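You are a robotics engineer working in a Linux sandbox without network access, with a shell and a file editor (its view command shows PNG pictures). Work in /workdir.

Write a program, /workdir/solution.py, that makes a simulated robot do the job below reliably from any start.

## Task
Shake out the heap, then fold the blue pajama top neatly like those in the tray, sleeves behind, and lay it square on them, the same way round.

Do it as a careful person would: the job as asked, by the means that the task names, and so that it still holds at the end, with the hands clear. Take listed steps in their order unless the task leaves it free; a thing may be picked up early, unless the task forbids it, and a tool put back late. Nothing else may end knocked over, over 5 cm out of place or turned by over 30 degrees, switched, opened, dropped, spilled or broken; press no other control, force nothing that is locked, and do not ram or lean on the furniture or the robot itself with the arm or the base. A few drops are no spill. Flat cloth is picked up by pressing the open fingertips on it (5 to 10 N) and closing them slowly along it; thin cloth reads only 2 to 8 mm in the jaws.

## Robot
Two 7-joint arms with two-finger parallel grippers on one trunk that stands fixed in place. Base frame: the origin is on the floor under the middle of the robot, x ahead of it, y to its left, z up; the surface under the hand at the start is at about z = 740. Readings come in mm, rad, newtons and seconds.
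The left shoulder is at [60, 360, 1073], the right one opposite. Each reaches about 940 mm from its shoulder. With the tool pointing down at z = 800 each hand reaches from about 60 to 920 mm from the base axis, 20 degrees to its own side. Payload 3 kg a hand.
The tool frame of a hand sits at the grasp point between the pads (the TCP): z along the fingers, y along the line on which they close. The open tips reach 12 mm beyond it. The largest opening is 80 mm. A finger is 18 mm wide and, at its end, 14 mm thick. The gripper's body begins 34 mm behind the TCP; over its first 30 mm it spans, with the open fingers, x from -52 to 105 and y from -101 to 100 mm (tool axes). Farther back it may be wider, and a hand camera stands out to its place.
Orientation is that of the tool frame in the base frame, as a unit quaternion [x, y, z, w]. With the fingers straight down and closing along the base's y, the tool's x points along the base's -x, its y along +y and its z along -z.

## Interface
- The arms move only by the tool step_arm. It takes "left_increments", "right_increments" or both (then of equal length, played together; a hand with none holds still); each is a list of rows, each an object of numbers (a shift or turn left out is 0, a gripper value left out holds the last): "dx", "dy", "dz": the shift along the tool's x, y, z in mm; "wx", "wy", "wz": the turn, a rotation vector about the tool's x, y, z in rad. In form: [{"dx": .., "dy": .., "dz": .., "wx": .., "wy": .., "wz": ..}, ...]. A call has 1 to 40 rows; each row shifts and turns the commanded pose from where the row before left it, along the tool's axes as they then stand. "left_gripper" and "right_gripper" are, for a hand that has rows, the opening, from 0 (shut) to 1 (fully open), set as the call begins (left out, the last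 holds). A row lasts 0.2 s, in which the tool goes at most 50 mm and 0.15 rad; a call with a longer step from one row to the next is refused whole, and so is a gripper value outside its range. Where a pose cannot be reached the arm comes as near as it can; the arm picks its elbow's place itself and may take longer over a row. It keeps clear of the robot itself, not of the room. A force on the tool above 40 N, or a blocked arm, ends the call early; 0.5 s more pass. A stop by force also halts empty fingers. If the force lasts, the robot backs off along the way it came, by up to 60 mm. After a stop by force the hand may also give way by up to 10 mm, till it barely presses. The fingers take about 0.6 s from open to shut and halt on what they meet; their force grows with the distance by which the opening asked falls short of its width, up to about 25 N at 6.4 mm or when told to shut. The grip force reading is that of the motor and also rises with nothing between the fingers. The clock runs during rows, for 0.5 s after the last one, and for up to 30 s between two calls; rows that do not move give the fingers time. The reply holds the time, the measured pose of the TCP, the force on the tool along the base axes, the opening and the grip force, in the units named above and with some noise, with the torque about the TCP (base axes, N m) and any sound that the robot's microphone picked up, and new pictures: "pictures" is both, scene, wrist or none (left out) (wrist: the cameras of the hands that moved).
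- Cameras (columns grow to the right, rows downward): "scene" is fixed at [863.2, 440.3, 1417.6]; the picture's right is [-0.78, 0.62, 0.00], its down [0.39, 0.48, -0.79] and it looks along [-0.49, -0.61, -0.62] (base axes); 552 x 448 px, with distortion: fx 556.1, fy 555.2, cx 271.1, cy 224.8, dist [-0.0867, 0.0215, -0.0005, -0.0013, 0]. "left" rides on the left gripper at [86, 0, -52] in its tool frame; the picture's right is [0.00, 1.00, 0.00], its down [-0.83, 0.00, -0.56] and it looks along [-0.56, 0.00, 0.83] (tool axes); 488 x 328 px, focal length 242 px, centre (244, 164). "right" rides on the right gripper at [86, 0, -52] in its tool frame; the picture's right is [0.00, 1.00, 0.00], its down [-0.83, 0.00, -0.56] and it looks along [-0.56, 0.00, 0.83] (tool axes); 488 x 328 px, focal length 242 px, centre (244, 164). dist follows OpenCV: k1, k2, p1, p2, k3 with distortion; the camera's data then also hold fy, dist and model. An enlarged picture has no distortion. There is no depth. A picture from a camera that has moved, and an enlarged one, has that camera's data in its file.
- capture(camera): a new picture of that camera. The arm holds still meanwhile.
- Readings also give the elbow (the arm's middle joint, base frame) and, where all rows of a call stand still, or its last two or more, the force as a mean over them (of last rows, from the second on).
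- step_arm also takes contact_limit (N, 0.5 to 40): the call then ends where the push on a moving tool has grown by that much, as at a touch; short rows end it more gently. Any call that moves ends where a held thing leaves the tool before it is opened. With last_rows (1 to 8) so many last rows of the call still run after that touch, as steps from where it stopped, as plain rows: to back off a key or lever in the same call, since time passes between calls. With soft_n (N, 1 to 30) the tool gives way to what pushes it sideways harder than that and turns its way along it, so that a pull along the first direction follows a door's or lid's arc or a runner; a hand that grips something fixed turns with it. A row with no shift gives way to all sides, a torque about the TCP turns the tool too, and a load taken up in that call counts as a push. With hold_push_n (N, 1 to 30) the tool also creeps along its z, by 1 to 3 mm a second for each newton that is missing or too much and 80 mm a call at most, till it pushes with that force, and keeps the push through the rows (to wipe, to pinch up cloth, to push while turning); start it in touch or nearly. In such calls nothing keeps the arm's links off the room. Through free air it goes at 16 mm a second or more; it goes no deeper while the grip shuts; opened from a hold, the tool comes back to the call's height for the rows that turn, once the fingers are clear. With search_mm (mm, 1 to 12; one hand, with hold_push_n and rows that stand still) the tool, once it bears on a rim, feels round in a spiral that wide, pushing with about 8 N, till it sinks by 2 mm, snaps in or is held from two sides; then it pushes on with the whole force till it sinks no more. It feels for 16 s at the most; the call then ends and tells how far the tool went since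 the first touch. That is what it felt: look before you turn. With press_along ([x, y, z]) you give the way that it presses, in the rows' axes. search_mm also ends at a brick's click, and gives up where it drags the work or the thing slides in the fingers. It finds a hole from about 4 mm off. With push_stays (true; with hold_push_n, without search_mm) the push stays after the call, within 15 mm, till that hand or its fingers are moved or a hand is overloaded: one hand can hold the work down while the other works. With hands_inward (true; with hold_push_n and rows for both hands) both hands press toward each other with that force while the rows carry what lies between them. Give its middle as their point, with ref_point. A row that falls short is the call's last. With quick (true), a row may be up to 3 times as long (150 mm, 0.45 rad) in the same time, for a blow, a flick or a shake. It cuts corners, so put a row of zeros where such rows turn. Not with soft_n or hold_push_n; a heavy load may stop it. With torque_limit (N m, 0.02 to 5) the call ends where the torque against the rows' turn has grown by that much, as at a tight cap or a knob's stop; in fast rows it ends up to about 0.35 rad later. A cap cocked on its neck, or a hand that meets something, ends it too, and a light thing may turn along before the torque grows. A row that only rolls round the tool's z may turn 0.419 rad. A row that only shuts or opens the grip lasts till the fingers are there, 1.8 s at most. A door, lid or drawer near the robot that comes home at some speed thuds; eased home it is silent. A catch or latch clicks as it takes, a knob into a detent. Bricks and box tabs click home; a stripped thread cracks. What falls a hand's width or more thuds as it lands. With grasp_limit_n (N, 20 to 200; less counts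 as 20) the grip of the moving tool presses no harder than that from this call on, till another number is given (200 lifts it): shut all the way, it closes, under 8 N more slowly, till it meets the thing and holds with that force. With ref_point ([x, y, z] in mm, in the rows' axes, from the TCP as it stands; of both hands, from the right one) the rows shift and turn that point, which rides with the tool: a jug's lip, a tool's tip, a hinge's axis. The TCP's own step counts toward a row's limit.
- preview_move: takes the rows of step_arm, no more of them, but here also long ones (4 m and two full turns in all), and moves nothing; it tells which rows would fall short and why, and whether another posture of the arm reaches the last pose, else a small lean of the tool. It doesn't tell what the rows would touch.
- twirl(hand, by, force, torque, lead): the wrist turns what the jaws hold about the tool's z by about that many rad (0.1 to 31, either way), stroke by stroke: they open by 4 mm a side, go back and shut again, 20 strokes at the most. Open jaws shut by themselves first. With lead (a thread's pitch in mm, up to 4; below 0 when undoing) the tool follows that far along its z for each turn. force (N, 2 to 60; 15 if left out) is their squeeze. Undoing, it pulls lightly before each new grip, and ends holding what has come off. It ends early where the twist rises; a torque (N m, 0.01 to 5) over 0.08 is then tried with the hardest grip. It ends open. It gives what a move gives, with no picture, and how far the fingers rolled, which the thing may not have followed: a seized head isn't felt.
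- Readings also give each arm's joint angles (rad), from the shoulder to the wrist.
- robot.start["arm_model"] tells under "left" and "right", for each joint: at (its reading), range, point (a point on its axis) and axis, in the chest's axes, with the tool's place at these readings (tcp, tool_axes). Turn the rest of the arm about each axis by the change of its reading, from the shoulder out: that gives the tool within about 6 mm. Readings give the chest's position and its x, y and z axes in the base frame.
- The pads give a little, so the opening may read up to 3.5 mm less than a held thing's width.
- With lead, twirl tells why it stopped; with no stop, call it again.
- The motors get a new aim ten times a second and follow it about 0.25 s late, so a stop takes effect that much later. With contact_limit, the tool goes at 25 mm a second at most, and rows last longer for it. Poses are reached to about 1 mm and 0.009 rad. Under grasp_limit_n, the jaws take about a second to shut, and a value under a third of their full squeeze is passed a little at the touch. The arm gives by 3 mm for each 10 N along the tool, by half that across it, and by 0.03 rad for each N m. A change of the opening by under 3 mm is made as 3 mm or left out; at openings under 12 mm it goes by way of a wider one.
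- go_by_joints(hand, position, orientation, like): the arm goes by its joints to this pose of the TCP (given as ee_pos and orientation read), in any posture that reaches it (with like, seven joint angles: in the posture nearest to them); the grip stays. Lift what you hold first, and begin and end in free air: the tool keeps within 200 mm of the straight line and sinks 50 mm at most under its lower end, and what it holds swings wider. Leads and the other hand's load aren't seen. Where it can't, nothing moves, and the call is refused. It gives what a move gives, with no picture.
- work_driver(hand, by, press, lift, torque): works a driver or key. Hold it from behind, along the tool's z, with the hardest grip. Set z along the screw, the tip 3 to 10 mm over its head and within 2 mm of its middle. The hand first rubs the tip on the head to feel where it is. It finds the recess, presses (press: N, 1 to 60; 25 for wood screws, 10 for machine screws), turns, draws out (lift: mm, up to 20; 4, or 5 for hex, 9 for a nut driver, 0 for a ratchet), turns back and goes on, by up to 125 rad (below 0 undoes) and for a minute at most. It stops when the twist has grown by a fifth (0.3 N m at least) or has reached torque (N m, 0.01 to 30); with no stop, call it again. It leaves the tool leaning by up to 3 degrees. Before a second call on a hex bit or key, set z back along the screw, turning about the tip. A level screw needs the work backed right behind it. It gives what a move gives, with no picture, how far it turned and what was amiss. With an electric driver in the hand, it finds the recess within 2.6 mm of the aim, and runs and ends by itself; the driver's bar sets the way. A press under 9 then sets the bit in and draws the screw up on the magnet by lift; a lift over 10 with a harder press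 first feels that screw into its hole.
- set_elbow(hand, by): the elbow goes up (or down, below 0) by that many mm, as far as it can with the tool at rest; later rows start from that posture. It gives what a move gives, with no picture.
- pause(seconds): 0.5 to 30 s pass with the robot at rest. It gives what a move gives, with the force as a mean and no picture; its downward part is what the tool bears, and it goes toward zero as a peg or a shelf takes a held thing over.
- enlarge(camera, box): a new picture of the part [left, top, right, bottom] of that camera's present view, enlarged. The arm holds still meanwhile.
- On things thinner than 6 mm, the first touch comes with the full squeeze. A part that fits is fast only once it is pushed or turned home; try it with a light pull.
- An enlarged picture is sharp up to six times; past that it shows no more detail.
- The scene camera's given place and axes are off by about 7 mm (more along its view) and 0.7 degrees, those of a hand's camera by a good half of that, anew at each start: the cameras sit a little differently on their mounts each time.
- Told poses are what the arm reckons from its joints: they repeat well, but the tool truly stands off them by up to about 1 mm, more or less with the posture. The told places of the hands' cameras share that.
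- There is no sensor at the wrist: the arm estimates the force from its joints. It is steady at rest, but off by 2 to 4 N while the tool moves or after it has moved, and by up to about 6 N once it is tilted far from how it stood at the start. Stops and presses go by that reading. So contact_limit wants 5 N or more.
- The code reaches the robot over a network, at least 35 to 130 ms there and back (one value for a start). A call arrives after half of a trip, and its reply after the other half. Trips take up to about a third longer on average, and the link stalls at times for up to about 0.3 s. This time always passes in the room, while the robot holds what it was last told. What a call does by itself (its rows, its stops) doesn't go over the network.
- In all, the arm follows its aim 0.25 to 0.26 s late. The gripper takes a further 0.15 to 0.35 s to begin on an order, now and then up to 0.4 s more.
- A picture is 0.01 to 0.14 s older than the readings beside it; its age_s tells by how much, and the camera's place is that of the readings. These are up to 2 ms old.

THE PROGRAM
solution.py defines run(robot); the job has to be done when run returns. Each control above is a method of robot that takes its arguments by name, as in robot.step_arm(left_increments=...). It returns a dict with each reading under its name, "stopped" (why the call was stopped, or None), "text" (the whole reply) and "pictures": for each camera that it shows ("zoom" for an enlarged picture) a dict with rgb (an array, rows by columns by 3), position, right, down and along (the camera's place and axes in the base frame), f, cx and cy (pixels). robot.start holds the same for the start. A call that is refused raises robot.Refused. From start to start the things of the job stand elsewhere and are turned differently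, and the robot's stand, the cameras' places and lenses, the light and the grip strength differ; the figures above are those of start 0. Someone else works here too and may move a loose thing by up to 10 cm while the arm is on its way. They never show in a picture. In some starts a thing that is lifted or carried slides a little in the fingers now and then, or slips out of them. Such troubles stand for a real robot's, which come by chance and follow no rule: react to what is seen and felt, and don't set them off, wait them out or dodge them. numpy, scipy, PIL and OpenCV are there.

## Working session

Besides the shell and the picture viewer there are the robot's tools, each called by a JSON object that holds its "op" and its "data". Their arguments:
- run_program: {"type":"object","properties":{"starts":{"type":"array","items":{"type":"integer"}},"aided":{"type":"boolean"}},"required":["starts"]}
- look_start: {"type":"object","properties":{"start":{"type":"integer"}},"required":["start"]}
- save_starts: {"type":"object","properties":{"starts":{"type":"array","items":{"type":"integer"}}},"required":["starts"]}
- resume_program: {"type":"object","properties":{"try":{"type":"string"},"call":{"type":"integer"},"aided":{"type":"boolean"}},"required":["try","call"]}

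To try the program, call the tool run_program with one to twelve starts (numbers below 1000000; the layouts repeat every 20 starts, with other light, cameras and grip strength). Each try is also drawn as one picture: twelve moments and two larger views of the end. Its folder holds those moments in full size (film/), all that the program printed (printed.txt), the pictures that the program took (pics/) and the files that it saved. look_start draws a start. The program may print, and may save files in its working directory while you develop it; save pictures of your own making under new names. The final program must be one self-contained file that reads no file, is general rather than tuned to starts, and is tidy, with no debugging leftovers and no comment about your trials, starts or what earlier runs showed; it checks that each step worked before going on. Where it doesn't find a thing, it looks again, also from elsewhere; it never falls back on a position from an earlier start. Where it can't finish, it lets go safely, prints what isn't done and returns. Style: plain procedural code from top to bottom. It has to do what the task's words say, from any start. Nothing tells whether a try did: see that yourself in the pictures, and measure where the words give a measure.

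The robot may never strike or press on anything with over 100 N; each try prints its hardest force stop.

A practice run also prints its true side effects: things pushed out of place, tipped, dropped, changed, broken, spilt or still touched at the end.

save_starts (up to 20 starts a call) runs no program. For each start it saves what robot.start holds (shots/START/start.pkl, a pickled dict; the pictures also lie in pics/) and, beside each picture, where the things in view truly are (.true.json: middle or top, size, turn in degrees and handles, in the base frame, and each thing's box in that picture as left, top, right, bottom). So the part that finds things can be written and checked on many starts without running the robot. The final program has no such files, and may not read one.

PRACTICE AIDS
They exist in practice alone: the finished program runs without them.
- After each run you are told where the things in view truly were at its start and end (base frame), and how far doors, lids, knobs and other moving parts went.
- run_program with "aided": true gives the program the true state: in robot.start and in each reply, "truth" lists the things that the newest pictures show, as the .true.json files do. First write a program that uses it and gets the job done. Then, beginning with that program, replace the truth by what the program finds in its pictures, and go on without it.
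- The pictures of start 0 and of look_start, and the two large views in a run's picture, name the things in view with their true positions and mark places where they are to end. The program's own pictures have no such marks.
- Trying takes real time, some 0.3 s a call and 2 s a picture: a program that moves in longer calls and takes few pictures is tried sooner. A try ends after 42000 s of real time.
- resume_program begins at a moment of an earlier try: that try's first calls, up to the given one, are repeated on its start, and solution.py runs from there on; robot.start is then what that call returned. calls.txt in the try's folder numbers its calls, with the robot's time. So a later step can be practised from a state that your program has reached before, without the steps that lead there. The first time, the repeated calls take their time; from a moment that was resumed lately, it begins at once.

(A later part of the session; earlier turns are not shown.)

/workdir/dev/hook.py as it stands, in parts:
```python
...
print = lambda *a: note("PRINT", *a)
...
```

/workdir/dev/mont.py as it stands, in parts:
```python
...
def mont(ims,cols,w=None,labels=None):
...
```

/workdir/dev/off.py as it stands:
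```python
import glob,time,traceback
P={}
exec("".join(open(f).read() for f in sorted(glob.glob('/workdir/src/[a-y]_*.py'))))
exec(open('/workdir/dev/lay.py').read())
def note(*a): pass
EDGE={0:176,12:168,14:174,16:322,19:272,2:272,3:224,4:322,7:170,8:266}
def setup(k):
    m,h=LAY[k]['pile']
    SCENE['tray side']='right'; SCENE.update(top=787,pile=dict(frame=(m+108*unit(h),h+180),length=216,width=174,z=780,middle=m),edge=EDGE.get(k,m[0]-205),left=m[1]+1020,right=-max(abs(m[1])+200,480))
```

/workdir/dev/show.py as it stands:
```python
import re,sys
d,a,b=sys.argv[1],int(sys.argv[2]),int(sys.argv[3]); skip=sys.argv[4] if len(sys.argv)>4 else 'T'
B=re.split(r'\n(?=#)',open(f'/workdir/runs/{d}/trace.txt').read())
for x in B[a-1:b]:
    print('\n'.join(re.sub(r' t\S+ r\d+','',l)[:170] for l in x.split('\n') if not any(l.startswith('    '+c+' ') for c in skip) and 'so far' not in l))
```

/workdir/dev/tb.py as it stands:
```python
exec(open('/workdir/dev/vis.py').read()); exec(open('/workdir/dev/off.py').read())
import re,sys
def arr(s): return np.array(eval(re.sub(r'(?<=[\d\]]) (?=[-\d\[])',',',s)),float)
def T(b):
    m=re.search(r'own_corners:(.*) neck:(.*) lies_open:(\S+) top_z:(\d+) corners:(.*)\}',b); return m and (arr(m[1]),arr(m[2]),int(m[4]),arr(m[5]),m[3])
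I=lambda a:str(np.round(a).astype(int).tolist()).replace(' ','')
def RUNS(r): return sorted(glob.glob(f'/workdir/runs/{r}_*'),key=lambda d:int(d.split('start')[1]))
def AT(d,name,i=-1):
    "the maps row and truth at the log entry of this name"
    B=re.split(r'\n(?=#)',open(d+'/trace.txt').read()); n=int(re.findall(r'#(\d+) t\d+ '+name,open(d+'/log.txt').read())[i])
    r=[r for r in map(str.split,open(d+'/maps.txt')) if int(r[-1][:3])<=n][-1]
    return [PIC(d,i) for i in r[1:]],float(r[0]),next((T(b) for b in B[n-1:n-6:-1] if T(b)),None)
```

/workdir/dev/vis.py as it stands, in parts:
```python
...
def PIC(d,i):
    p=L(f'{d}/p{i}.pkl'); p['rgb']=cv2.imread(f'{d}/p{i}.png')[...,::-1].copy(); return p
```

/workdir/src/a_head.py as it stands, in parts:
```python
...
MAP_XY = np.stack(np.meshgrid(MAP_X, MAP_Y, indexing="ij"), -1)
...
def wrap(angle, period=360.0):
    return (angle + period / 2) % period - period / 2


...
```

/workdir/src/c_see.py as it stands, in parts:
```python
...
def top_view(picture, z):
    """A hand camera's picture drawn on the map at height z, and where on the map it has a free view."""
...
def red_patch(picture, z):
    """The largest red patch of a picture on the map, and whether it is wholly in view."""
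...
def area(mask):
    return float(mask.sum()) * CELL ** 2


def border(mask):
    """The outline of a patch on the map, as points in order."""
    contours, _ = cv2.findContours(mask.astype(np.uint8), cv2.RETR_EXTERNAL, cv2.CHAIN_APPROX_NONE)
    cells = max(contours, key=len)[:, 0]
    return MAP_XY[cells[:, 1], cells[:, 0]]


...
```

```bash
cd /workdir && head -c 2500 runs/032_start401/trace.txt; echo; cat dev/hook.py
```

```text
#1 t1.5 r1 step_arm 5 {left_gripper:1.00 right_gripper:1.00} stop=None
    l [551.2, 347.0, 1084.0] F[2.20 0.70 0.20] gap 80.0 0.0 q[-0.0, -0.2, 0.0, 2.2, 0.0, 1.1, -0.6] el[85 358 1399]
    r [539.1, -211.6, 1098.4] F[-0.60 -1.30 -0.60] gap 80.0 0.0 q[0.3, -0.1, 0.0, 2.0, 0.1, 1.3, 0.3] el[120 -342 1393]
    T {own_corners:[[583 176 741] [656 174 741] [698 65 741] [619 254 741]] neck:[742 135 745] lies_open:0.20 top_z:851 corners:[[754 112 742] [606 278 743] [569 234 744] [693 46 748]]}
#2 t3.1 r2 step_arm 5 {left_gripper:1.00 right_gripper:1.00} stop=None
    l [563.5, 298.8, 1137.0] F[0.80 1.80 0.90] gap 80.0 0.1 q[0.1, -0.2, 0.0, 2.1, 0.0, 1.2, -1.1] el[90 354 1398]
    r [514.9, -304.8, 1143.6] F[-0.60 -1.30 -1.60] gap 80.0 0.1 q[0.2, -0.1, -0.1, 1.9, 0.0, 1.6, 0.1] el[115 -356 1395]
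    T {own_corners:[[583 176 741] [656 174 741] [698 65 741] [619 254 741]] neck:[742 135 745] lies_open:0.20 top_z:851 corners:[[754 112 742] [606 278 743] [569 234 744] [693 46 748]]}
#3 t4.2 r2 step_arm 3 {left_gripper:1.00 right_gripper:1.00} stop=None
    l [570.2, 269.6, 1170.5] F[0.40 0.40 1.70] gap 80.0 0.0 q[0.1, -0.1, 0.0, 2.0, 0.0, 1.3, -1.4] el[97 351 1397]
    r [500.0, -359.4, 1169.4] F[-1.30 -0.90 0.20] gap 80.0 0.0 q[0.1, -0.1, -0.1, 1.9, -0.0, 1.8, 0.0] el[117 -363 1394]
    T {own_corners:[[583 176 741] [656 174 741] [698 65 741] [619 254 741]] neck:[742 135 745] lies_open:0.20 top_z:851 corners:[[754 112 742] [606 278 743] [569 234 744] [693 46 748]]}
#4 t-1.0 r3 capture 0 {camera:right} stop=None
    T {own_corners:[[583 176 741] [656 174 741] [698 65 741] [619 254 741]] neck:[742 135 745] lies_open:0.20 top_z:851 corners:[[754 112 742] [606 278 743] [569 234 744] [693 46 748]]}
#5 t5.9 r4 step_arm 5 {left_gripper:1.00 right_gripper:1.00} stop=None
    l [570.0, 269.5, 1170.5] F[0.80 -1.30 1.80] gap 80.0 0.0 q[0.1, -0.1, 0.0, 2.0, 0.0, 1.3, -1.4] el[97 351 1397]
    r [494.7, -179.0, 1094.4] F[-2.40 -1.80 0.30] gap 80.0 0.1 q[0.3, 0.0, 0.0, 1.9, 0.1, 1.6, 0.3] el[146 -331 1387]
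    T {own_corners:[[583 176 741] [656 174 741] [698 65 741] [619 254 741]] neck:[742 135 745] lies_open:0.20 top_z:851 corners:[[754 112 742] [606 278 743] [569 234 744] [693 46 748]]}
#6 t7.8 r5 step_arm 3 {left_gripper:1.00 right_gripper:1.00} stop=None
    l [570.5, 270.3, 1169.5] F[1.50 0.70 1.80] gap 80.0 0.2 q[0.1, -0.1, 0.0, 2.0, 0.0, 1.3, -1.4] el[98 351 1397]
    r [493.0, -71.5, 1050.6] F[-1.60 -0.30 -1.50] gap 80.0 0.0 q[0.4, 0.2, 0.1, 1.9, 0.2, 1.5, 0.5] el[182 -299


# ---- development wrapper
import pickle, time, traceback
CAMS = __CAMS__
_T0 = time.time(); _N = [0]
def _f(a):
    if isinstance(a, dict): return "{" + " ".join(f"{k}:{_f(v)}" for k, v in a.items() if k not in ("mask", "depth", "border", "print", "cloth", "picture")) + "}"
    if isinstance(a, (list, tuple, np.ndarray)): return "[" + " ".join(_f(v) for v in a) + "]"
    if isinstance(a, (float, np.floating)): return ("%.2f" if abs(a) < 3 else "%.0f") % a if a else "0"
    return str(a)
def note(*a):
    open("log.txt", "a").write("#%d t%.0f " % (_N[0], NOW.get("clock", 0)) + " ".join(_f(x) for x in a) + "\n")
print = lambda *a: note("PRINT", *a)
class _Spy:
    def __init__(s, r): s.r = r; s.start = r.start; s.Refused = r.Refused
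    def __getattr__(s, n):
        def call(**kw):
            out = getattr(s.r, n)(**kw); _N[0] += 1
            rows = max([len(v) for k, v in kw.items() if k.endswith("increments")] + [0])
            t = "#%d t%.1f r%.0f %s %d %s stop=%s\n" % (_N[0], out.get("clock", -1), time.time() - _T0, n, rows, _f({k: v for k, v in kw.items() if not k.endswith("increments")}), out["stopped"])
            if "left_ee_pos" in out and n not in ("capture", "enlarge"):
                for h in HANDS: t += "    %s %s F%s gap %s %s q%s el%s\n" % (h[0], out[h + "_ee_pos"], _f(out[h + "_contact_force"]), out[h + "_finger_gap"], out[h + "_grip_force"], np.round(out[h + "_joint angles"], 1).tolist(), _f(out[h + "_elbow"]))
                t += "".join("    ! " + l + "\n" for l in out["text"].split("\n") if not l.startswith(("left_", "right_", "clock", "chest", "left joints", "right joints")))
            for b in out.get("truth") or []:
                if b["name"].startswith("blue"): t += "    T " + _f({k: b[k] for k in ("own_corners", "neck", "lies_open", "top_z", "corners")}) + "\n"
            open("trace.txt", "a").write(t)
            for c, p in (out.get("pictures") or {}).items():
                p["id"] = "%03d%s" % (_N[0], c[0])
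                cv2.imwrite("p%s.png" % p["id"], p["rgb"][..., ::-1]); pickle.dump({k: v for k, v in p.items() if k != "rgb"}, open("p%s.pkl" % p["id"], "wb"))
            return out
        return call
_mc = map_cloth
def map_cloth(pictures, z):
    c = _mc(pictures, z)
    open("maps.txt", "a").write("%s %s\n" % (z, " ".join(p["id"] for p in pictures)))
    return c
_run = run
P = {}
def run(robot):
    NOW.update(robot.start)
    k = -1
    if "scene" in (robot.start.get("pictures") or {}):
        k = min(CAMS, key=lambda i: np.linalg.norm(robot.start["pictures"]["scene"]["position"] - CAMS[i]))
    for b in robot.start.get("truth") or []:
        if b["name"].startswith("blue") and k >= 0: k = int(np.argmin(np.linalg.norm(np.array([[562.0, 17.0], [662.0, 170.0], [642.0, -27.0], [686.0, -84.0], [694.0, 4.0], [623.0, -36.0], [651.0, 21.0], [652.0, -122.0], [704.0, -213.0], [664.0, 26.0], [648.0, 53.0], [679.0, 74.0], [630.0, 3.0], [656.0, -139.0], [656.0, -23.0], [686.0, 125.0], [710.0, 20.0], [641.0, 15.0], [707.0, -31.0], [745.0, 177.0]]) - b["centre"][:2], axis=1)))
    P.update(variant(k)); note("variant", k, P)
    try: (globals().get("dev_run") or _run)(_Spy(robot))
    except Exception: note("EXC", traceback.format_exc()[-700:])
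    note("real", time.time() - _T0)
```

View /workdir/runs/032_start401/film.png

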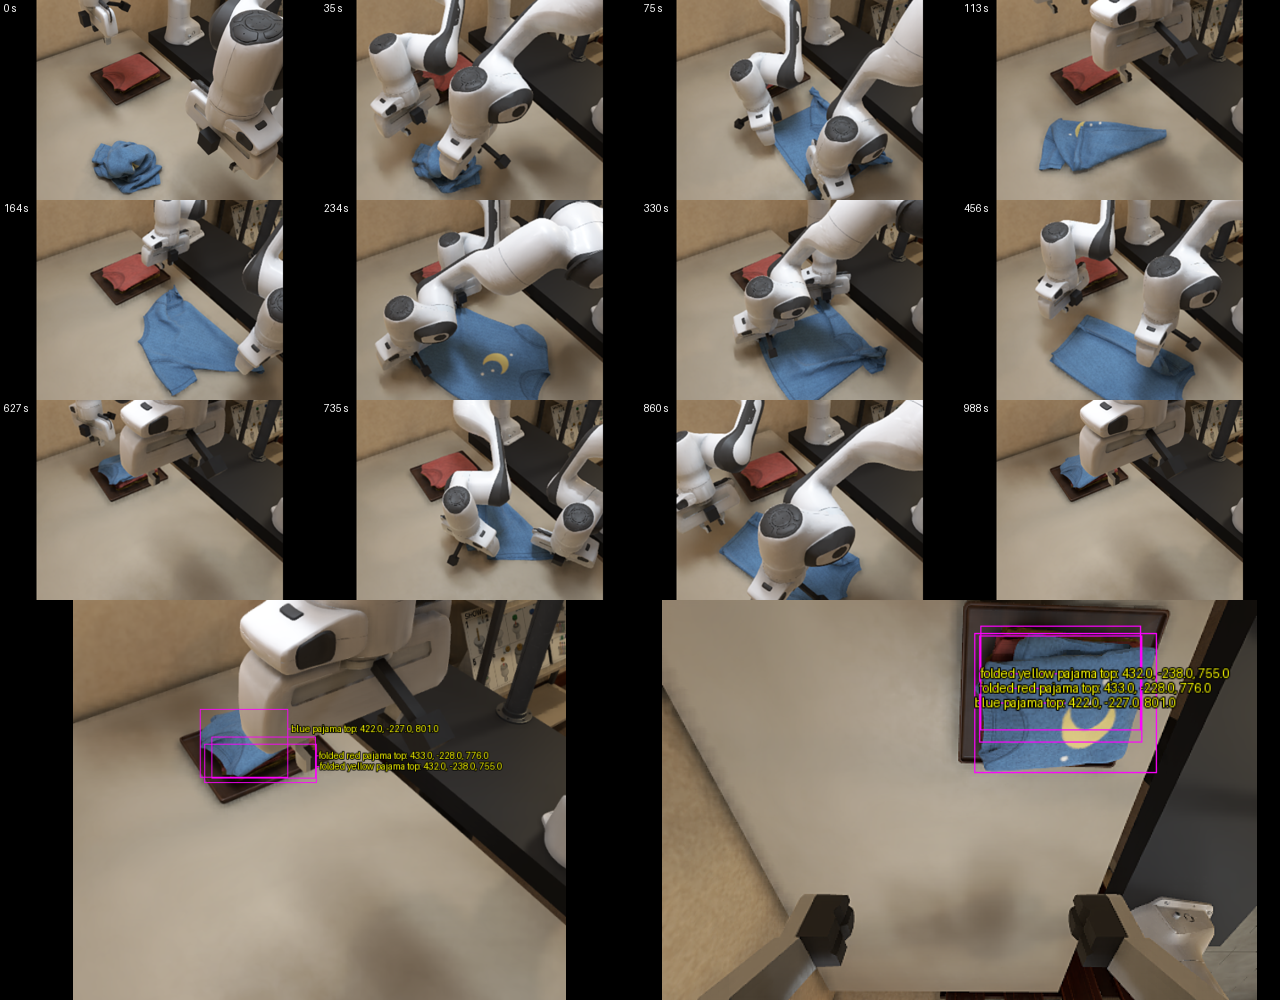

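```bash
cd /workdir && cat > dev/traymove.py <<'EOF'
# traymove.py run : where the red pile lies in each wide look of the right camera
exec(open('/workdir/dev/tb.py').read())
for d in RUNS(sys.argv[1]):
    k=int(d.split('start')[1]); o=[]; last=None
    if len(sys.argv)>2 and str(k) not in sys.argv[2:]: continue
    for r in map(str.split,open(d+'/maps.txt')):
        if r[-1].endswith('r') and r[1].endswith('l'):
            p=PIC(d,r[-1]); m,w=red_patch(p,778)
            if w and area(m)>33500:
                (x,y),_,a=cv2.minAreaRect(border(m).astype(np.float32)); c=np.array([*MAP_XY[m].mean(0),wrap(a,90)])
                if last is None or np.abs(c-last).max()>4: o.append(r[-1]+I(c)); last=c
                else: o.append('.'+r[-1][:-1]) if len(sys.argv)>2 else None
    print(k,*o)
EOF
python3 dev/traymove.py 032; python3 dev/traymove.py 032 401
```

```text
400
401 027r[432,-206,3]
402
404
405
408
409
411
413
416
417
419 027r[475,-183,4]
401 027r[432,-206,3]
```

```bash
cd /workdir && sed -n 1,30p runs/032_start401/log.txt | cut -c1-230; ls runs/032_start401/film; python3 - <<'EOF'
import cv2,glob,numpy as np
fs=sorted(glob.glob('/workdir/runs/032_start401/film/*'))
ims=[cv2.resize(cv2.imread(f)[60:300,80:380],None,fx=1.6,fy=1.6) for f in fs[:6]]
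cv2.imwrite('/tmp/m.png',np.vstack([np.hstack(ims[:3]),np.hstack(ims[3:6])]))
EOF
```

```text
#0 t0 variant 1 {fault:[spread_by_hem 1 1 [left]] tag:('spread_by_}
#22 t26 scene {pile:{frame:[[542 -201] -175] middle:[435 -210] length:214 width:173 excess:5 fill:0.96 z:774} top:781 tray side:right edge:234 right:-490 left:686}
#29 t30 state [[315 195] -16] 28124 52 0.50 0.30 0 0 0 0
#29 t30 plan 0.28 [0 4] [[617 252 754 -69 -0.00 0.00] [695 74 754 105 -2.25 9]]
#52 t68 state [[166 190] 0.68] 90312 0 1.00 0.97 0 0 1 0
#52 t68 plan 0.20 [5 21] [[569 333 754 -15 6 -1.44] [579 54 754 156 -11 5]]
#52 t68 spread [[456 400] -66] [[407 138] [409 -140]]
#60 t87 FAULT [spread_by_hem 1 1 [left]]
#62 t89 MISHAP injected slip
#90 t123 state [[424 315] -35] 55144 0 0.63 0.49 0.16 0 0 0
#90 t123 plan 0.59 [0 4] [[383 202 754 -14 -5 1.22] [762 89 752 191 28 5]]
#118 t168 state [[548 68] 144] 93792 0 0 0.47 1.00 0 1 0
#118 t168 plan 0.02 [0 7] [[578 312 754 -128 0.00 0.00] [330 -22 754 52 -0.37 -0.48]]
#142 t206 state [[204 180] -4] 94824 0 1.00 0.99 0 0 2 0
#142 t206 plan 0.18 [5 21] [[618 280 754 -25 8 -3] [609 14 754 148 -10 6]]
#142 t206 spread [[456 400] -66] [[408 128] [413 -135]]
#160 t241 state [[456 401] -65] 132548 2664 1.00 0.84 1.00 0 0 0
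#160 t241 plan 0.47 [2 6] [[353 260 754 -23 -8 3] [734 78 754 16 14 4]]
#186 t281 state [[495 320] -133] 79672 2564 0 0.43 1.00 0 1 0
#186 t281 plan 1.12 [2 2] [[339 366 753 -150 -13 -8] [579 91 754 133 -0.00 0.00]]
#212 t322 state [[534 493] -97] 96544 0 0.92 0.88 0 0 2 0
#212 t322 plan 0.38 [0 7] [[615 77 754 -103 -2.22 -9] [344 49 754 66 2.56 6]]
#212 t322 spread [[540 400] -78] [[405 134] [464 -130]]
#234 t362 state [[345 78] 8] 136504 0 0.98 0.96 0.70 0 0 0
#234 t362 plan 0.64 [0 3] [[428 311 754 -106 -0.04 -0.01] [499 -107 795 98 -0.68 5]]
#259 t401 state [[207 158] 0.17] 107164 0 1.00 0.99 0 0 1 0
#259 t401 plan 0.20 [5 21] [[615 297 754 -20 8 -2.73] [608 24 754 150 -11 6]]
#259 t401 spread [[432 400] -63] [[411 137] [398 -134]]
#278 t436 state [[449 415] -66] 132516 0 1.00 0.96 1.00 0 0 0
#278 t436 plan 0.59 [0 3] [[347 192 754 -64 -2.83 6] [488 -20 754 114 0.99 -2.16]]
00_0s.png
01_35s.png
02_75s.png
03_113s.png
04_164s.png
05_234s.png
06_330s.png
07_456s.png
08_627s.png
09_735s.png
10_860s.png
11_988s.png
```

View /tmp/m.png

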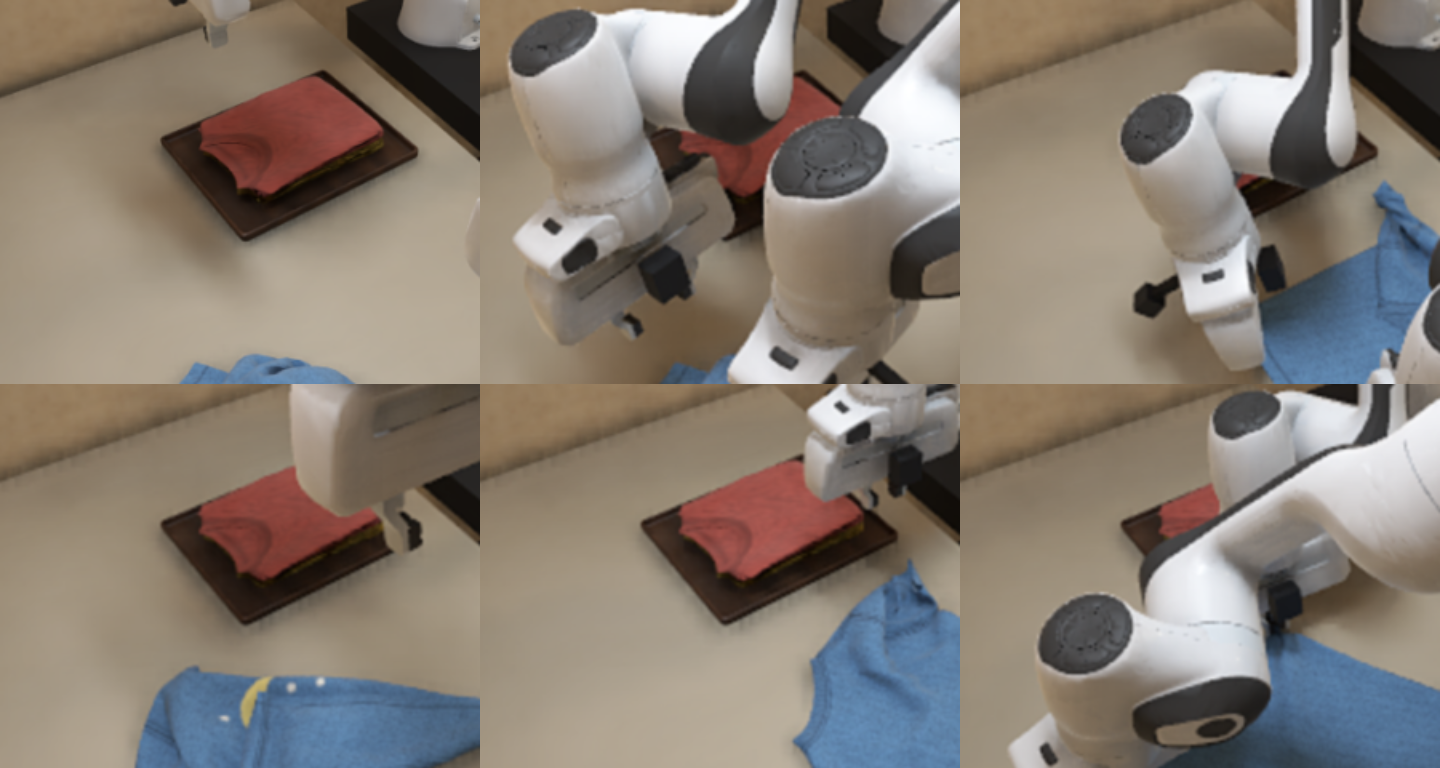

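```bash
cd /workdir && python3 - <<'EOF'
import cv2,glob,numpy as np
fs=sorted(glob.glob('/workdir/runs/032_start401/film/*'))
ims=[cv2.resize(cv2.imread(f)[60:300,80:380],(480,384)) for f in fs[6:10]]
ims+=[cv2.resize(cv2.imread(f),(480,384)) for f in sorted(glob.glob('/workdir/runs/032_start401/p2[3-7]*r.png'))[:5]]
print(sorted(glob.glob('/workdir/runs/032_start401/p2[3-7]*r.png')))
while len(ims)%3: ims.append(ims[0]*0)
cv2.imwrite('/tmp/m.png',np.vstack([np.hstack(ims[i:i+3]) for i in range(0,len(ims),3)]))
EOF
python3 dev/show.py 032_start401 218 246 r | cut -c1-200
```

```text
['/workdir/runs/032_start401/p232r.png', '/workdir/runs/032_start401/p237r.png', '/workdir/runs/032_start401/p257r.png', '/workdir/runs/032_start401/p262r.png', '/workdir/runs/032_start401/p276r.png']
#218 step_arm 3 {hold_push_n:8} stop=None
    l [615.0, 74.6, 756.2] F[0.20 3 4] gap 32.1 0.1 q[0.3, 0.7, 0.2, 1.9, 0.1, 0.5, -1.5] el[317 270 1254]
    T {own_corners:[[658 340 744] [619 45 748] [345 16 755] [355 360 752]] neck:[409 261 746] lies_open:0.67 top_z:801 corners:[[636 54 744] [658 349 751] [311 355 773] [
#219 step_arm 3 {hold_push_n:8} stop=None
    l [615.2, 74.5, 755.7] F[-1.30 2.50 8] gap 32.2 0.2 q[0.3, 0.7, 0.2, 1.9, 0.1, 0.5, -1.5] el[317 270 1253]
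    T {own_corners:[[658 340 744] [619 45 748] [345 16 755] [355 360 752]] neck:[409 261 746] lies_open:0.67 top_z:801 corners:[[636 54 744] [658 349 751] [311 355 773] [
#220 step_arm 1 {hold_push_n:8 left_gripper:0 right_gripper:0} stop=None
    l [615.3, 74.1, 756.1] F[-2.70 1.30 8] gap 4.9 5.0 q[0.3, 0.7, 0.2, 1.9, 0.1, 0.5, -1.5] el[317 270 1253]
    T {own_corners:[[662 338 744] [623 48 750] [344 20 757] [356 359 752]] neck:[413 254 746] lies_open:0.66 top_z:801 corners:[[623 48 750] [662 346 751] [328 367 750] [
#221 step_arm 14 {left_gripper:0 right_gripper:0} stop=None
    l [708.8, 248.8, 1178.3] F[-1.10 -0.50 1.20] gap 4.6 4.2 q[0.1, 0.3, 0.1, 1.5, 0.1, 1.3, -1.4] el[218 343 1358]
    T {own_corners:[[777 292 909] [727 228 1172] [474 101 1172] [521 198 774]] neck:[478 232 983] lies_open:0.15 top_z:1184 corners:[[774 281 911] [773 299 918] [453 221 
#222 step_arm 7 {quick:True} stop=None
    l [710.4, 249.5, 1177.2] F[3 1.70 -0.70] gap 4.6 4.2 q[0.1, 0.3, 0.1, 1.5, 0.1, 1.3, -1.3] el[219 344 1358]
    T {own_corners:[[785 301 908] [728 229 1171] [475 102 1172] [520 176 746]] neck:[452 216 975] lies_open:0.14 top_z:1183 corners:[[785 292 916] [781 306 917] [424 215 
#223 step_arm 6 {left_gripper:0 right_gripper:0} stop=None
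    l [655.3, 489.7, 1161.0] F[0.10 -1.30 -0.10] gap 4.6 4.5 q[-0.2, 0.1, -0.1, 1.7, 0.2, 1.2, -1.8] el[168 389 1380]
    T {own_corners:[[709 566 890] [673 469 1157] [420 340 1150] [449 424 742]] neck:[403 472 973] lies_open:0.17 top_z:1171 corners:[[673 469 1157] [705 568 900] [394 487
#224 step_arm 17 {left_gripper:0 right_gripper:0} stop=None
    l [755.4, 35.3, 764.2] F[2.00 1.60 2.20] gap 4.6 4.4 q[0.4, 1.1, 0.1, 1.2, 0.1, 0.8, -1.2] el[355 242 1149]
    T {own_corners:[[752 305 742] [773 14 758] [519 -102 774] [412 345 745]] neck:[372 89 742] lies_open:0.90 top_z:781 corners:[[752 305 742] [418 353 744] [376 35 756] 
#225 step_arm 1 {left_gripper:0.25 right_gripper:0.25} stop=None
    l [755.2, 35.3, 764.3] F[1.40 1.10 2.40] gap 19.6 0.0 q[0.4, 1.1, 0.1, 1.2, 0.1, 0.8, -1.2] el[355 243 1149]
    T {own_corners:[[752 305 742] [775 6 747] [518 -102 776] [412 345 745]] neck:[372 90 743] lies_open:0.91 top_z:781 corners:[[752 305 742] [418 353 743] [371 34 743] [
#226 step_arm 7 {} stop=None
    l [789.7, 25.6, 863.5] F[2.30 0.70 0.60] gap 19.6 0.1 q[0.4, 1.0, 0.1, 1.2, 0.1, 0.8, -1.1] el[345 245 1182]
    T {own_corners:[[747 291 742] [785 -9 744] [497 -126 785] [410 329 745]] neck:[368 75 743] lies_open:0.94 top_z:789 corners:[[785 -9 744] [747 291 742] [416 338 744] 
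#227 step_arm 12 {left_gripper:1.00 right_gripper:1.00} stop=None
    l [560.7, 295.7, 1170.0] F[2.90 0.70 0.30] gap 80.0 0.0 q[0.3, -0.2, -0.1, 2.0, -0.3, 1.4, -1.3] el[93 356 1398]
    T {own_corners:[[747 291 742] [785 -9 744] [497 -126 785] [410 329 745]] neck:[368 75 743] lies_open:0.94 top_z:790 corners:[[785 -9 744] [747 291 742] [416 338 744] 
#228 capture 0 {camera:left} stop=None
    T {own_corners:[[747 291 742] [785 -9 744] [497 -126 785] [410 329 745]] neck:[368 75 743] lies_open:0.94 top_z:790 corners:[[785 -9 744] [747 291 742] [416 338 744] 
#229 capture 0 {camera:right} stop=None
    T {own_corners:[[747 291 742] [785 -9 744] [497 -126 785] [410 329 745]] neck:[368 75 743] lies_open:0.94 top_z:790 corners:[[785 -9 744] [747 291 742] [416 338 744] 
#230 step_arm 1 {left_gripper:1.00 right_gripper:1.00} stop=None
    l [560.5, 278.8, 1170.7] F[0.60 0.50 1.90] gap 80.0 0.0 q[0.3, -0.2, -0.1, 2.0, -0.2, 1.3, -1.3] el[93 356 1398]
    T {own_corners:[[747 291 742] [785 -9 744] [497 -126 785] [410 329 745]] neck:[368 75 743] lies_open:0.94 top_z:790 corners:[[785 -9 744] [747 291 742] [416 338 744] 
#231 capture 0 {camera:left} stop=None
    T {own_corners:[[747 291 742] [785 -9 744] [497 -126 785] [410 329 745]] neck:[368 75 743] lies_open:0.94 top_z:790 corners:[[785 -9 744] [747 291 742] [416 338 744] 
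#232 capture 0 {camera:right} stop=None
    T {own_corners:[[747 291 742] [785 -9 744] [497 -126 785] [410 329 745]] neck:[368 75 743] lies_open:0.94 top_z:790 corners:[[785 -9 744] [747 291 742] [416 338 744] 
#233 enlarge 0 {camera:left box:[136 48 352 260]} stop=None
    T {own_corners:[[747 291 742] [785 -9 744] [497 -126 785] [410 329 745]] neck:[368 75 743] lies_open:0.94 top_z:790 corners:[[785 -9 744] [747 291 742] [416 338 744] 
#234 enlarge 0 {camera:right box:[125 30 352 250]} stop=None
    T {own_corners:[[747 291 742] [785 -9 744] [497 -126 785] [410 329 745]] neck:[368 75 743] lies_open:0.94 top_z:790 corners:[[785 -9 744] [747 291 742] [416 338 744] 
#235 step_arm 8 {left_gripper:0.62 right_gripper:0.62} stop=None
    l [427.9, 312.3, 872.7] F[0.30 0.90 1.20] gap 50.0 0.1 q[0.3, -0.1, -0.2, 2.8, -0.0, 0.4, -1.7] el[110 360 1396]
    T {own_corners:[[747 291 742] [785 -9 744] [497 -126 785] [410 329 745]] neck:[368 75 743] lies_open:0.94 top_z:790 corners:[[785 -9 744] [747 291 742] [416 338 744] 
#236 capture 0 {camera:left} stop=None
    T {own_corners:[[747 291 742] [785 -9 744] [497 -126 785] [410 329 745]] neck:[368 75 743] lies_open:0.94 top_z:790 corners:[[785 -9 744] [747 291 742] [416 338 744] 
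#237 capture 0 {camera:right} stop=None
    T {own_corners:[[747 291 742] [785 -9 744] [497 -126 785] [410 329 745]] neck:[368 75 743] lies_open:0.94 top_z:790 corners:[[785 -9 744] [747 291 742] [416 338 744] 
#238 step_arm 7 {} stop=None
    l [428.9, 311.3, 779.6] F[0.90 1.60 1.90] gap 50.0 0.0 q[0.3, 0.3, -0.1, 2.8, 0.2, 0.1, -1.9] el[215 322 1358]
    T {own_corners:[[747 291 742] [785 -9 744] [497 -126 785] [410 329 745]] neck:[368 75 743] lies_open:0.94 top_z:790 corners:[[785 -9 744] [747 291 742] [416 338 744] 
#239 step_arm 3 {hold_push_n:8} stop=None
    l [428.9, 311.7, 773.9] F[0.50 2.30 2.50] gap 50.0 0.1 q[0.3, 0.3, -0.1, 2.8, 0.2, 0.1, -1.9] el[221 321 1354]
    T {own_corners:[[747 291 742] [785 -9 744] [497 -126 785] [410 329 745]] neck:[368 75 743] lies_open:0.94 top_z:790 corners:[[785 -9 744] [747 291 742] [416 338 744] 
#240 step_arm 3 {hold_push_n:8} stop=None
    l [428.7, 311.7, 770.2] F[-0.10 -0.50 1.60] gap 50.0 0.0 q[0.3, 0.3, -0.1, 2.8, 0.2, 0.1, -1.9] el[225 321 1352]
    T {own_corners:[[747 291 742] [785 -9 744] [497 -126 785] [410 329 745]] neck:[368 75 743] lies_open:0.94 top_z:790 corners:[[785 -9 744] [747 291 742] [416 338 744] 
#241 step_arm 3 {hold_push_n:8} stop=None
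    l [428.5, 311.0, 765.9] F[2.20 0.30 1.90] gap 50.0 0.1 q[0.3, 0.3, -0.1, 2.8, 0.2, 0.1, -1.9] el[230 321 1349]
    T {own_corners:[[747 291 742] [785 -9 744] [497 -126 785] [410 329 745]] neck:[368 75 743] lies_open:0.94 top_z:790 corners:[[785 -9 744] [747 291 742] [416 338 744] 
#242 step_arm 3 {hold_push_n:8} stop=None
    l [428.9, 311.6, 761.5] F[-0.40 -0.30 1.80] gap 50.0 0.1 q[0.2, 0.3, -0.1, 2.8, 0.2, 0.1, -1.9] el[235 321 1346]
    T {own_corners:[[747 291 742] [785 -9 744] [497 -126 785] [410 330 744]] neck:[368 75 743] lies_open:0.94 top_z:789 corners:[[785 -9 744] [747 291 742] [416 338 742] 
#243 step_arm 3 {hold_push_n:8} stop=None
    l [429.0, 310.9, 757.6] F[0.20 0.60 0.90] gap 50.0 0.0 q[0.2, 0.3, -0.0, 2.8, 0.3, 0.0, -1.9] el[239 321 1343]
    T {own_corners:[[747 291 742] [785 -9 744] [495 -127 785] [410 330 742]] neck:[368 75 743] lies_open:0.94 top_z:790 corners:[[785 -9 744] [747 291 742] [410 330 742] 
#244 step_arm 3 {hold_push_n:8} stop=None
    l [429.1, 310.8, 754.5] F[-0.80 0.60 6] gap 49.9 0.2 q[0.2, 0.4, -0.0, 2.7, 0.3, 0.0, -1.9] el[243 321 1341]
    T {own_corners:[[747 291 742] [785 -9 744] [493 -127 784] [410 330 741]] neck:[368 75 743] lies_open:0.94 top_z:790 corners:[[785 -9 744] [747 291 742] [410 330 741] 
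#245 step_arm 3 {hold_push_n:8} stop=None
    l [429.3, 310.9, 754.4] F[-0.70 0.90 6] gap 49.9 0.0 q[0.2, 0.4, -0.0, 2.7, 0.3, 0.0, -1.9] el[243 321 1341]
    T {own_corners:[[747 291 742] [785 -9 744] [493 -127 784] [410 330 741]] neck:[368 75 743] lies_open:0.94 top_z:790 corners:[[785 -9 744] [747 291 742] [410 330 741] 
#246 step_arm 1 {hold_push_n:8 left_gripper:0 right_gripper:0} stop=None
    l [430.3, 310.9, 754.3] F[4 0.90 8] gap 4.3 10.4 q[0.2, 0.4, -0.0, 2.7, 0.3, 0.0, -1.9] el[243 320 1341]
    T {own_corners:[[738 294 742] [782 -13 743] [499 -120 777] [433 324 741]] neck:[367 75 748] lies_open:0.90 top_z:785 corners:[[782 -13 743] [738 294 742] [393 277 742
```

View /tmp/m.png

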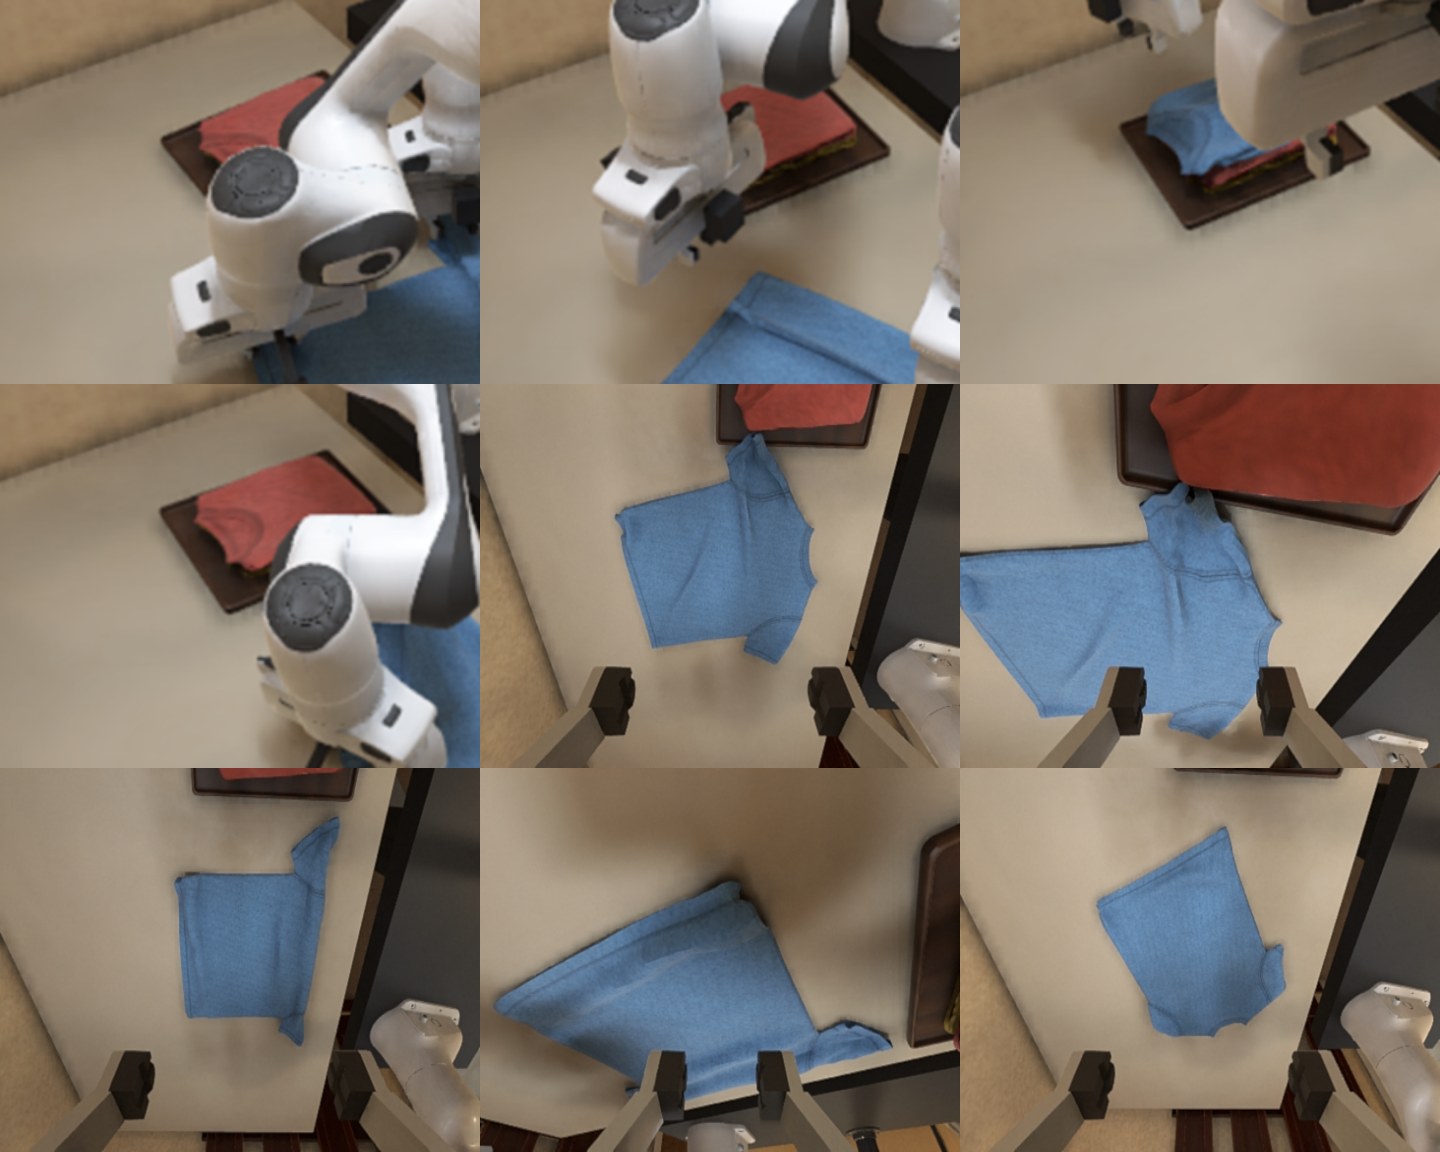

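```bash
cd /workdir && awk '/^#/{n=substr($1,2)+0; h=$0} n>=238 && n<=290 && /^    r /{print substr(h,1,60) " |" substr($0,1,95)}' runs/032_start401/trace.txt | sed 's/_gripper//g' | cut -c1-150; cat > /tmp/t.py <<'EOF'
exec(open('/workdir/dev/tb.py').read())
d='/workdir/runs/032_start401'; ims=[];labs=[]
for i in ['210r','232r','257r','276r','290r','305r']:
    p=PIC(d,i); rgb,seen=top_view(p,750); im=(rgb*seen[...,None])[60:300,250:470,::-1].astype(np.uint8); im=cv2.resize(im,None,fx=2,fy=2)
    cv2.line(im,(205,0),(205,480),(255,255,255)); ims.append(im); labs.append(i)
cv2.imwrite('/tmp/m.png',mont(ims,3,None,labs))
EOF
python3 /tmp/t.py
```

```text
#238 t367.3 r3371 step_arm 7 {} stop=None |    r [498.6, -106.2, 819.7] F[0.20 -1.10 0.80] gap 50.5 0.0 q[0.4, 0.3, 0.1, 2.4, 0.1, 0.4, -1
#239 t368.5 r3372 step_arm 3 {hold_push_n:8} stop=None |    r [498.8, -105.5, 811.5] F[-0.60 0 0.40] gap 50.5 0.1 q[0.4, 0.4, 0.1, 2.4, 0.1, 0.4, -1.3
#240 t369.6 r3373 step_arm 3 {hold_push_n:8} stop=None |    r [498.2, -105.1, 802.2] F[0.50 0.20 0.50] gap 50.5 0.1 q[0.4, 0.4, 0.1, 2.4, 0.1, 0.3, -1
#241 t370.8 r3378 step_arm 3 {hold_push_n:8} stop=None |    r [497.8, -103.9, 793.1] F[-1.30 -1.10 -0.20] gap 50.5 0.1 q[0.4, 0.4, 0.1, 2.4, 0.1, 0.3,
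#242 t371.9 r3384 step_arm 3 {hold_push_n:8} stop=None |    r [497.8, -103.9, 784.0] F[-2.90 -0.30 1.00] gap 50.5 0.1 q[0.4, 0.4, 0.1, 2.4, 0.1, 0.3, 
#243 t373.1 r3393 step_arm 3 {hold_push_n:8} stop=None |    r [498.0, -103.1, 775.0] F[-1.20 -0.60 -0.20] gap 50.5 0.1 q[0.4, 0.5, 0.1, 2.4, 0.1, 0.3,
#244 t375.0 r3409 step_arm 3 {hold_push_n:8} stop=None |    r [497.5, -102.0, 766.5] F[-1.20 -0.90 4] gap 49.1 1.3 q[0.4, 0.5, 0.1, 2.3, 0.1, 0.3, -1.
#245 t376.1 r3421 step_arm 3 {hold_push_n:8} stop=None |    r [497.5, -102.0, 766.4] F[-0.40 -0.80 8] gap 49.1 0.9 q[0.4, 0.5, 0.1, 2.3, 0.1, 0.3, -1.
#246 t381.7 r3501 step_arm 1 {hold_push_n:8 left:0 r |    r [499.1, -100.0, 754.8] F[1.10 0.30 8] gap 5.2 20.2 q[0.4, 0.5, 0.1, 2.3, 0.1, 0.2, -1.3] 
#247 t385.4 r3550 step_arm 16 {left:0 right: |    r [563.0, -33.6, 1165.2] F[-1.70 0.60 -0.40] gap 5.1 20.6 q[0.4, 0.1, 0.2, 1.7, -0.0, 1.4, 
#248 t387.4 r3573 step_arm 8 {contact_limit:5} stop=stopped  |    r [562.0, -57.2, 1167.7] F[-1.10 2.50 -0.30] gap 5.1 20.4 q[0.4, 0.1, 0.2, 1.7, -0.0
#249 t388.1 r3582 step_arm 1 {left:0 right:0 |    r [560.2, -53.4, 1169.7] F[-0.90 0.30 -0.90] gap 5.1 19.9 q[0.4, 0.1, 0.2, 1.7, -0.0, 1.3, 
#250 t390.1 r3608 step_arm 7 {quick:True} stop=None |    r [560.8, -53.4, 1169.2] F[-0.50 1.40 -1.60] gap 5.1 20.3 q[0.4, 0.1, 0.2, 1.7, -0.0, 1.3, 
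#251 t394.8 r3668 step_arm 21 {left:0 right: |    r [349.3, -44.7, 769.1] F[0.10 0.10 1.30] gap 5.1 20.3 q[0.7, 0.4, 0.1, 2.6, -0.2, 0.2, -0.
#252 t396.0 r3680 step_arm 1 {left:0.33 right_grippe |    r [349.9, -44.1, 769.6] F[-0.90 -1.60 0.60] gap 26.1 0.1 q[0.7, 0.4, 0.1, 2.6, -0.2, 0.2, -
#253 t397.5 r3689 step_arm 5 {} stop=None |    r [339.9, -42.4, 865.3] F[-0.40 -1.30 -1.50] gap 26.1 0.0 q[0.6, 0.0, 0.3, 2.7, -0.0, 0.4, 
#254 t399.1 r3690 step_arm 5 {left:1.00 right_grippe |    r [423.6, -37.5, 1034.4] F[0.10 -1.70 -2.10] gap 80.0 0.0 q[0.5, -0.1, 0.2, 2.3, 0.0, 1.0, 
#255 t400.7 r3691 step_arm 4 {left:1.00 right_grippe |    r [489.6, -35.2, 1169.7] F[-1.90 -1.20 -1.40] gap 80.0 0.1 q[0.5, -0.1, 0.2, 1.9, -0.0, 1.4
#260 t405.2 r3696 step_arm 10 {left:0.40 right_gripp |    r [620.8, 15.8, 871.9] F[-1.40 -1.00 0.30] gap 31.6 0.1 q[0.3, 0.7, 0.2, 1.6, 0.0, 1.0, -2.
#263 t407.3 r3704 step_arm 7 {} stop=None |    r [607.6, 24.0, 762.8] F[-0.90 -1.40 0.20] gap 31.6 0.0 q[0.4, 0.9, 0.2, 1.6, 0.0, 0.8, -2.
#264 t408.5 r3712 step_arm 3 {hold_push_n:8} stop=None |    r [606.4, 24.7, 755.9] F[-0.40 -0.80 5] gap 31.6 0.0 q[0.4, 0.9, 0.2, 1.6, 0.0, 0.8, -2.1]
#265 t409.6 r3721 step_arm 3 {hold_push_n:8} stop=None |    r [607.0, 25.3, 755.6] F[-1.10 -2.50 8] gap 31.7 0.0 q[0.4, 0.9, 0.2, 1.6, 0.0, 0.8, -2.1]
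#266 t410.8 r3732 step_arm 3 {hold_push_n:8} stop=None |    r [607.0, 25.3, 755.6] F[-1.40 -2.30 8] gap 31.7 0.2 q[0.4, 0.9, 0.2, 1.6, 0.0, 0.8, -2.1]
#267 t416.3 r3784 step_arm 1 {hold_push_n:8 left:0 r |    r [606.9, 26.4, 755.8] F[-0.40 1.30 9] gap 5.0 4.9 q[0.4, 0.9, 0.2, 1.6, -0.0, 0.8, -2.1] e
#268 t419.7 r3812 step_arm 14 {left:0 right: |    r [399.2, 175.7, 1177.7] F[-1.00 -0.30 -0.60] gap 2.1 32.8 q[0.5, 0.2, 0.4, 1.6, 0.3, 1.2, 
#269 t422.4 r3832 step_arm 7 {quick:True} stop=None |    r [398.6, 175.6, 1175.9] F[0.20 -0.40 -0.50] gap 2.1 32.6 q[0.5, 0.2, 0.4, 1.6, 0.3, 1.2, -
#270 t425.1 r3850 step_arm 6 {left:0 right:0 |    r [286.5, 393.7, 1158.6] F[-0.70 0.30 -1.60] gap 2.1 33.2 q[0.9, 0.6, 0.5, 1.2, 0.3, 1.1, -
#271 t429.8 r3889 step_arm 17 {left:0 right: |    r [493.6, -15.2, 764.3] F[0.40 2.30 0.20] gap 2.1 33.2 q[0.5, 0.6, 0.1, 2.2, 0.0, 0.3, -0.9
#272 t431.7 r3902 step_arm 1 {left:0.25 right_grippe |    r [493.1, -14.5, 764.2] F[-0.30 0.20 0.30] gap 20.1 0.1 q[0.5, 0.6, 0.1, 2.2, 0.0, 0.3, -0.
#273 t433.6 r3912 step_arm 7 {} stop=None |    r [471.3, -53.7, 864.9] F[-0.60 -0.50 0.10] gap 20.1 0.0 q[0.4, 0.2, 0.2, 2.4, 0.1, 0.4, -1
#274 t436.4 r3914 step_arm 11 {left:1.00 right_gripp |    r [530.5, -35.1, 1169.2] F[-1.00 -1.40 -1.10] gap 80.0 0.1 q[0.4, 0.0, 0.2, 1.8, 0.0, 1.3, 
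#279 t439.5 r3917 step_arm 9 {left:0.40 right_grippe |    r [487.2, -15.7, 874.8] F[1.40 -0.10 -0.10] gap 31.9 0.0 q[0.5, 0.3, 0.2, 2.2, -0.2, 0.6, -
#282 t442.6 r3932 step_arm 8 {} stop=None |    r [489.7, -20.6, 757.8] F[-0.70 -0.60 0.60] gap 31.9 0.1 q[0.5, 0.6, 0.1, 2.2, -0.3, 0.4, -
#283 t443.8 r3943 step_arm 3 {hold_push_n:8} stop=None |    r [489.8, -20.3, 754.3] F[-1.20 -0.90 7] gap 31.8 0.2 q[0.5, 0.6, 0.1, 2.2, -0.3, 0.4, -1.
#284 t449.3 r3996 step_arm 1 {hold_push_n:8 left:0 r |    r [490.7, -19.8, 754.3] F[-1.00 -0.10 8] gap 3.0 15.5 q[0.5, 0.6, 0.1, 2.2, -0.3, 0.4, -1.1
#285 t452.5 r4029 step_arm 13 {left:0 right: |    r [581.3, 22.1, 766.1] F[-1.20 -0.10 0.50] gap 3.0 15.4 q[0.5, 0.8, 0.2, 1.8, -0.2, 0.6, -1
#286 t453.6 r4039 step_arm 1 {left:0.25 right_grippe |    r [581.4, 21.8, 765.7] F[-0.80 -0.10 -0.20] gap 20.0 0.0 q[0.5, 0.8, 0.2, 1.8, -0.2, 0.6, -
#287 t455.6 r4053 step_arm 7 {} stop=None |    r [627.5, 5.0, 865.4] F[-1.90 -0.40 0.30] gap 20.0 0.1 q[0.4, 0.6, 0.2, 1.7, -0.2, 0.8, -1.
#288 t458.6 r4055 step_arm 8 {left:1.00 right_grippe |    r [539.3, -34.6, 1171.0] F[-0.70 -1.80 -1.00] gap 80.0 0.2 q[0.4, 0.0, 0.2, 1.8, 0.0, 1.3, 
```

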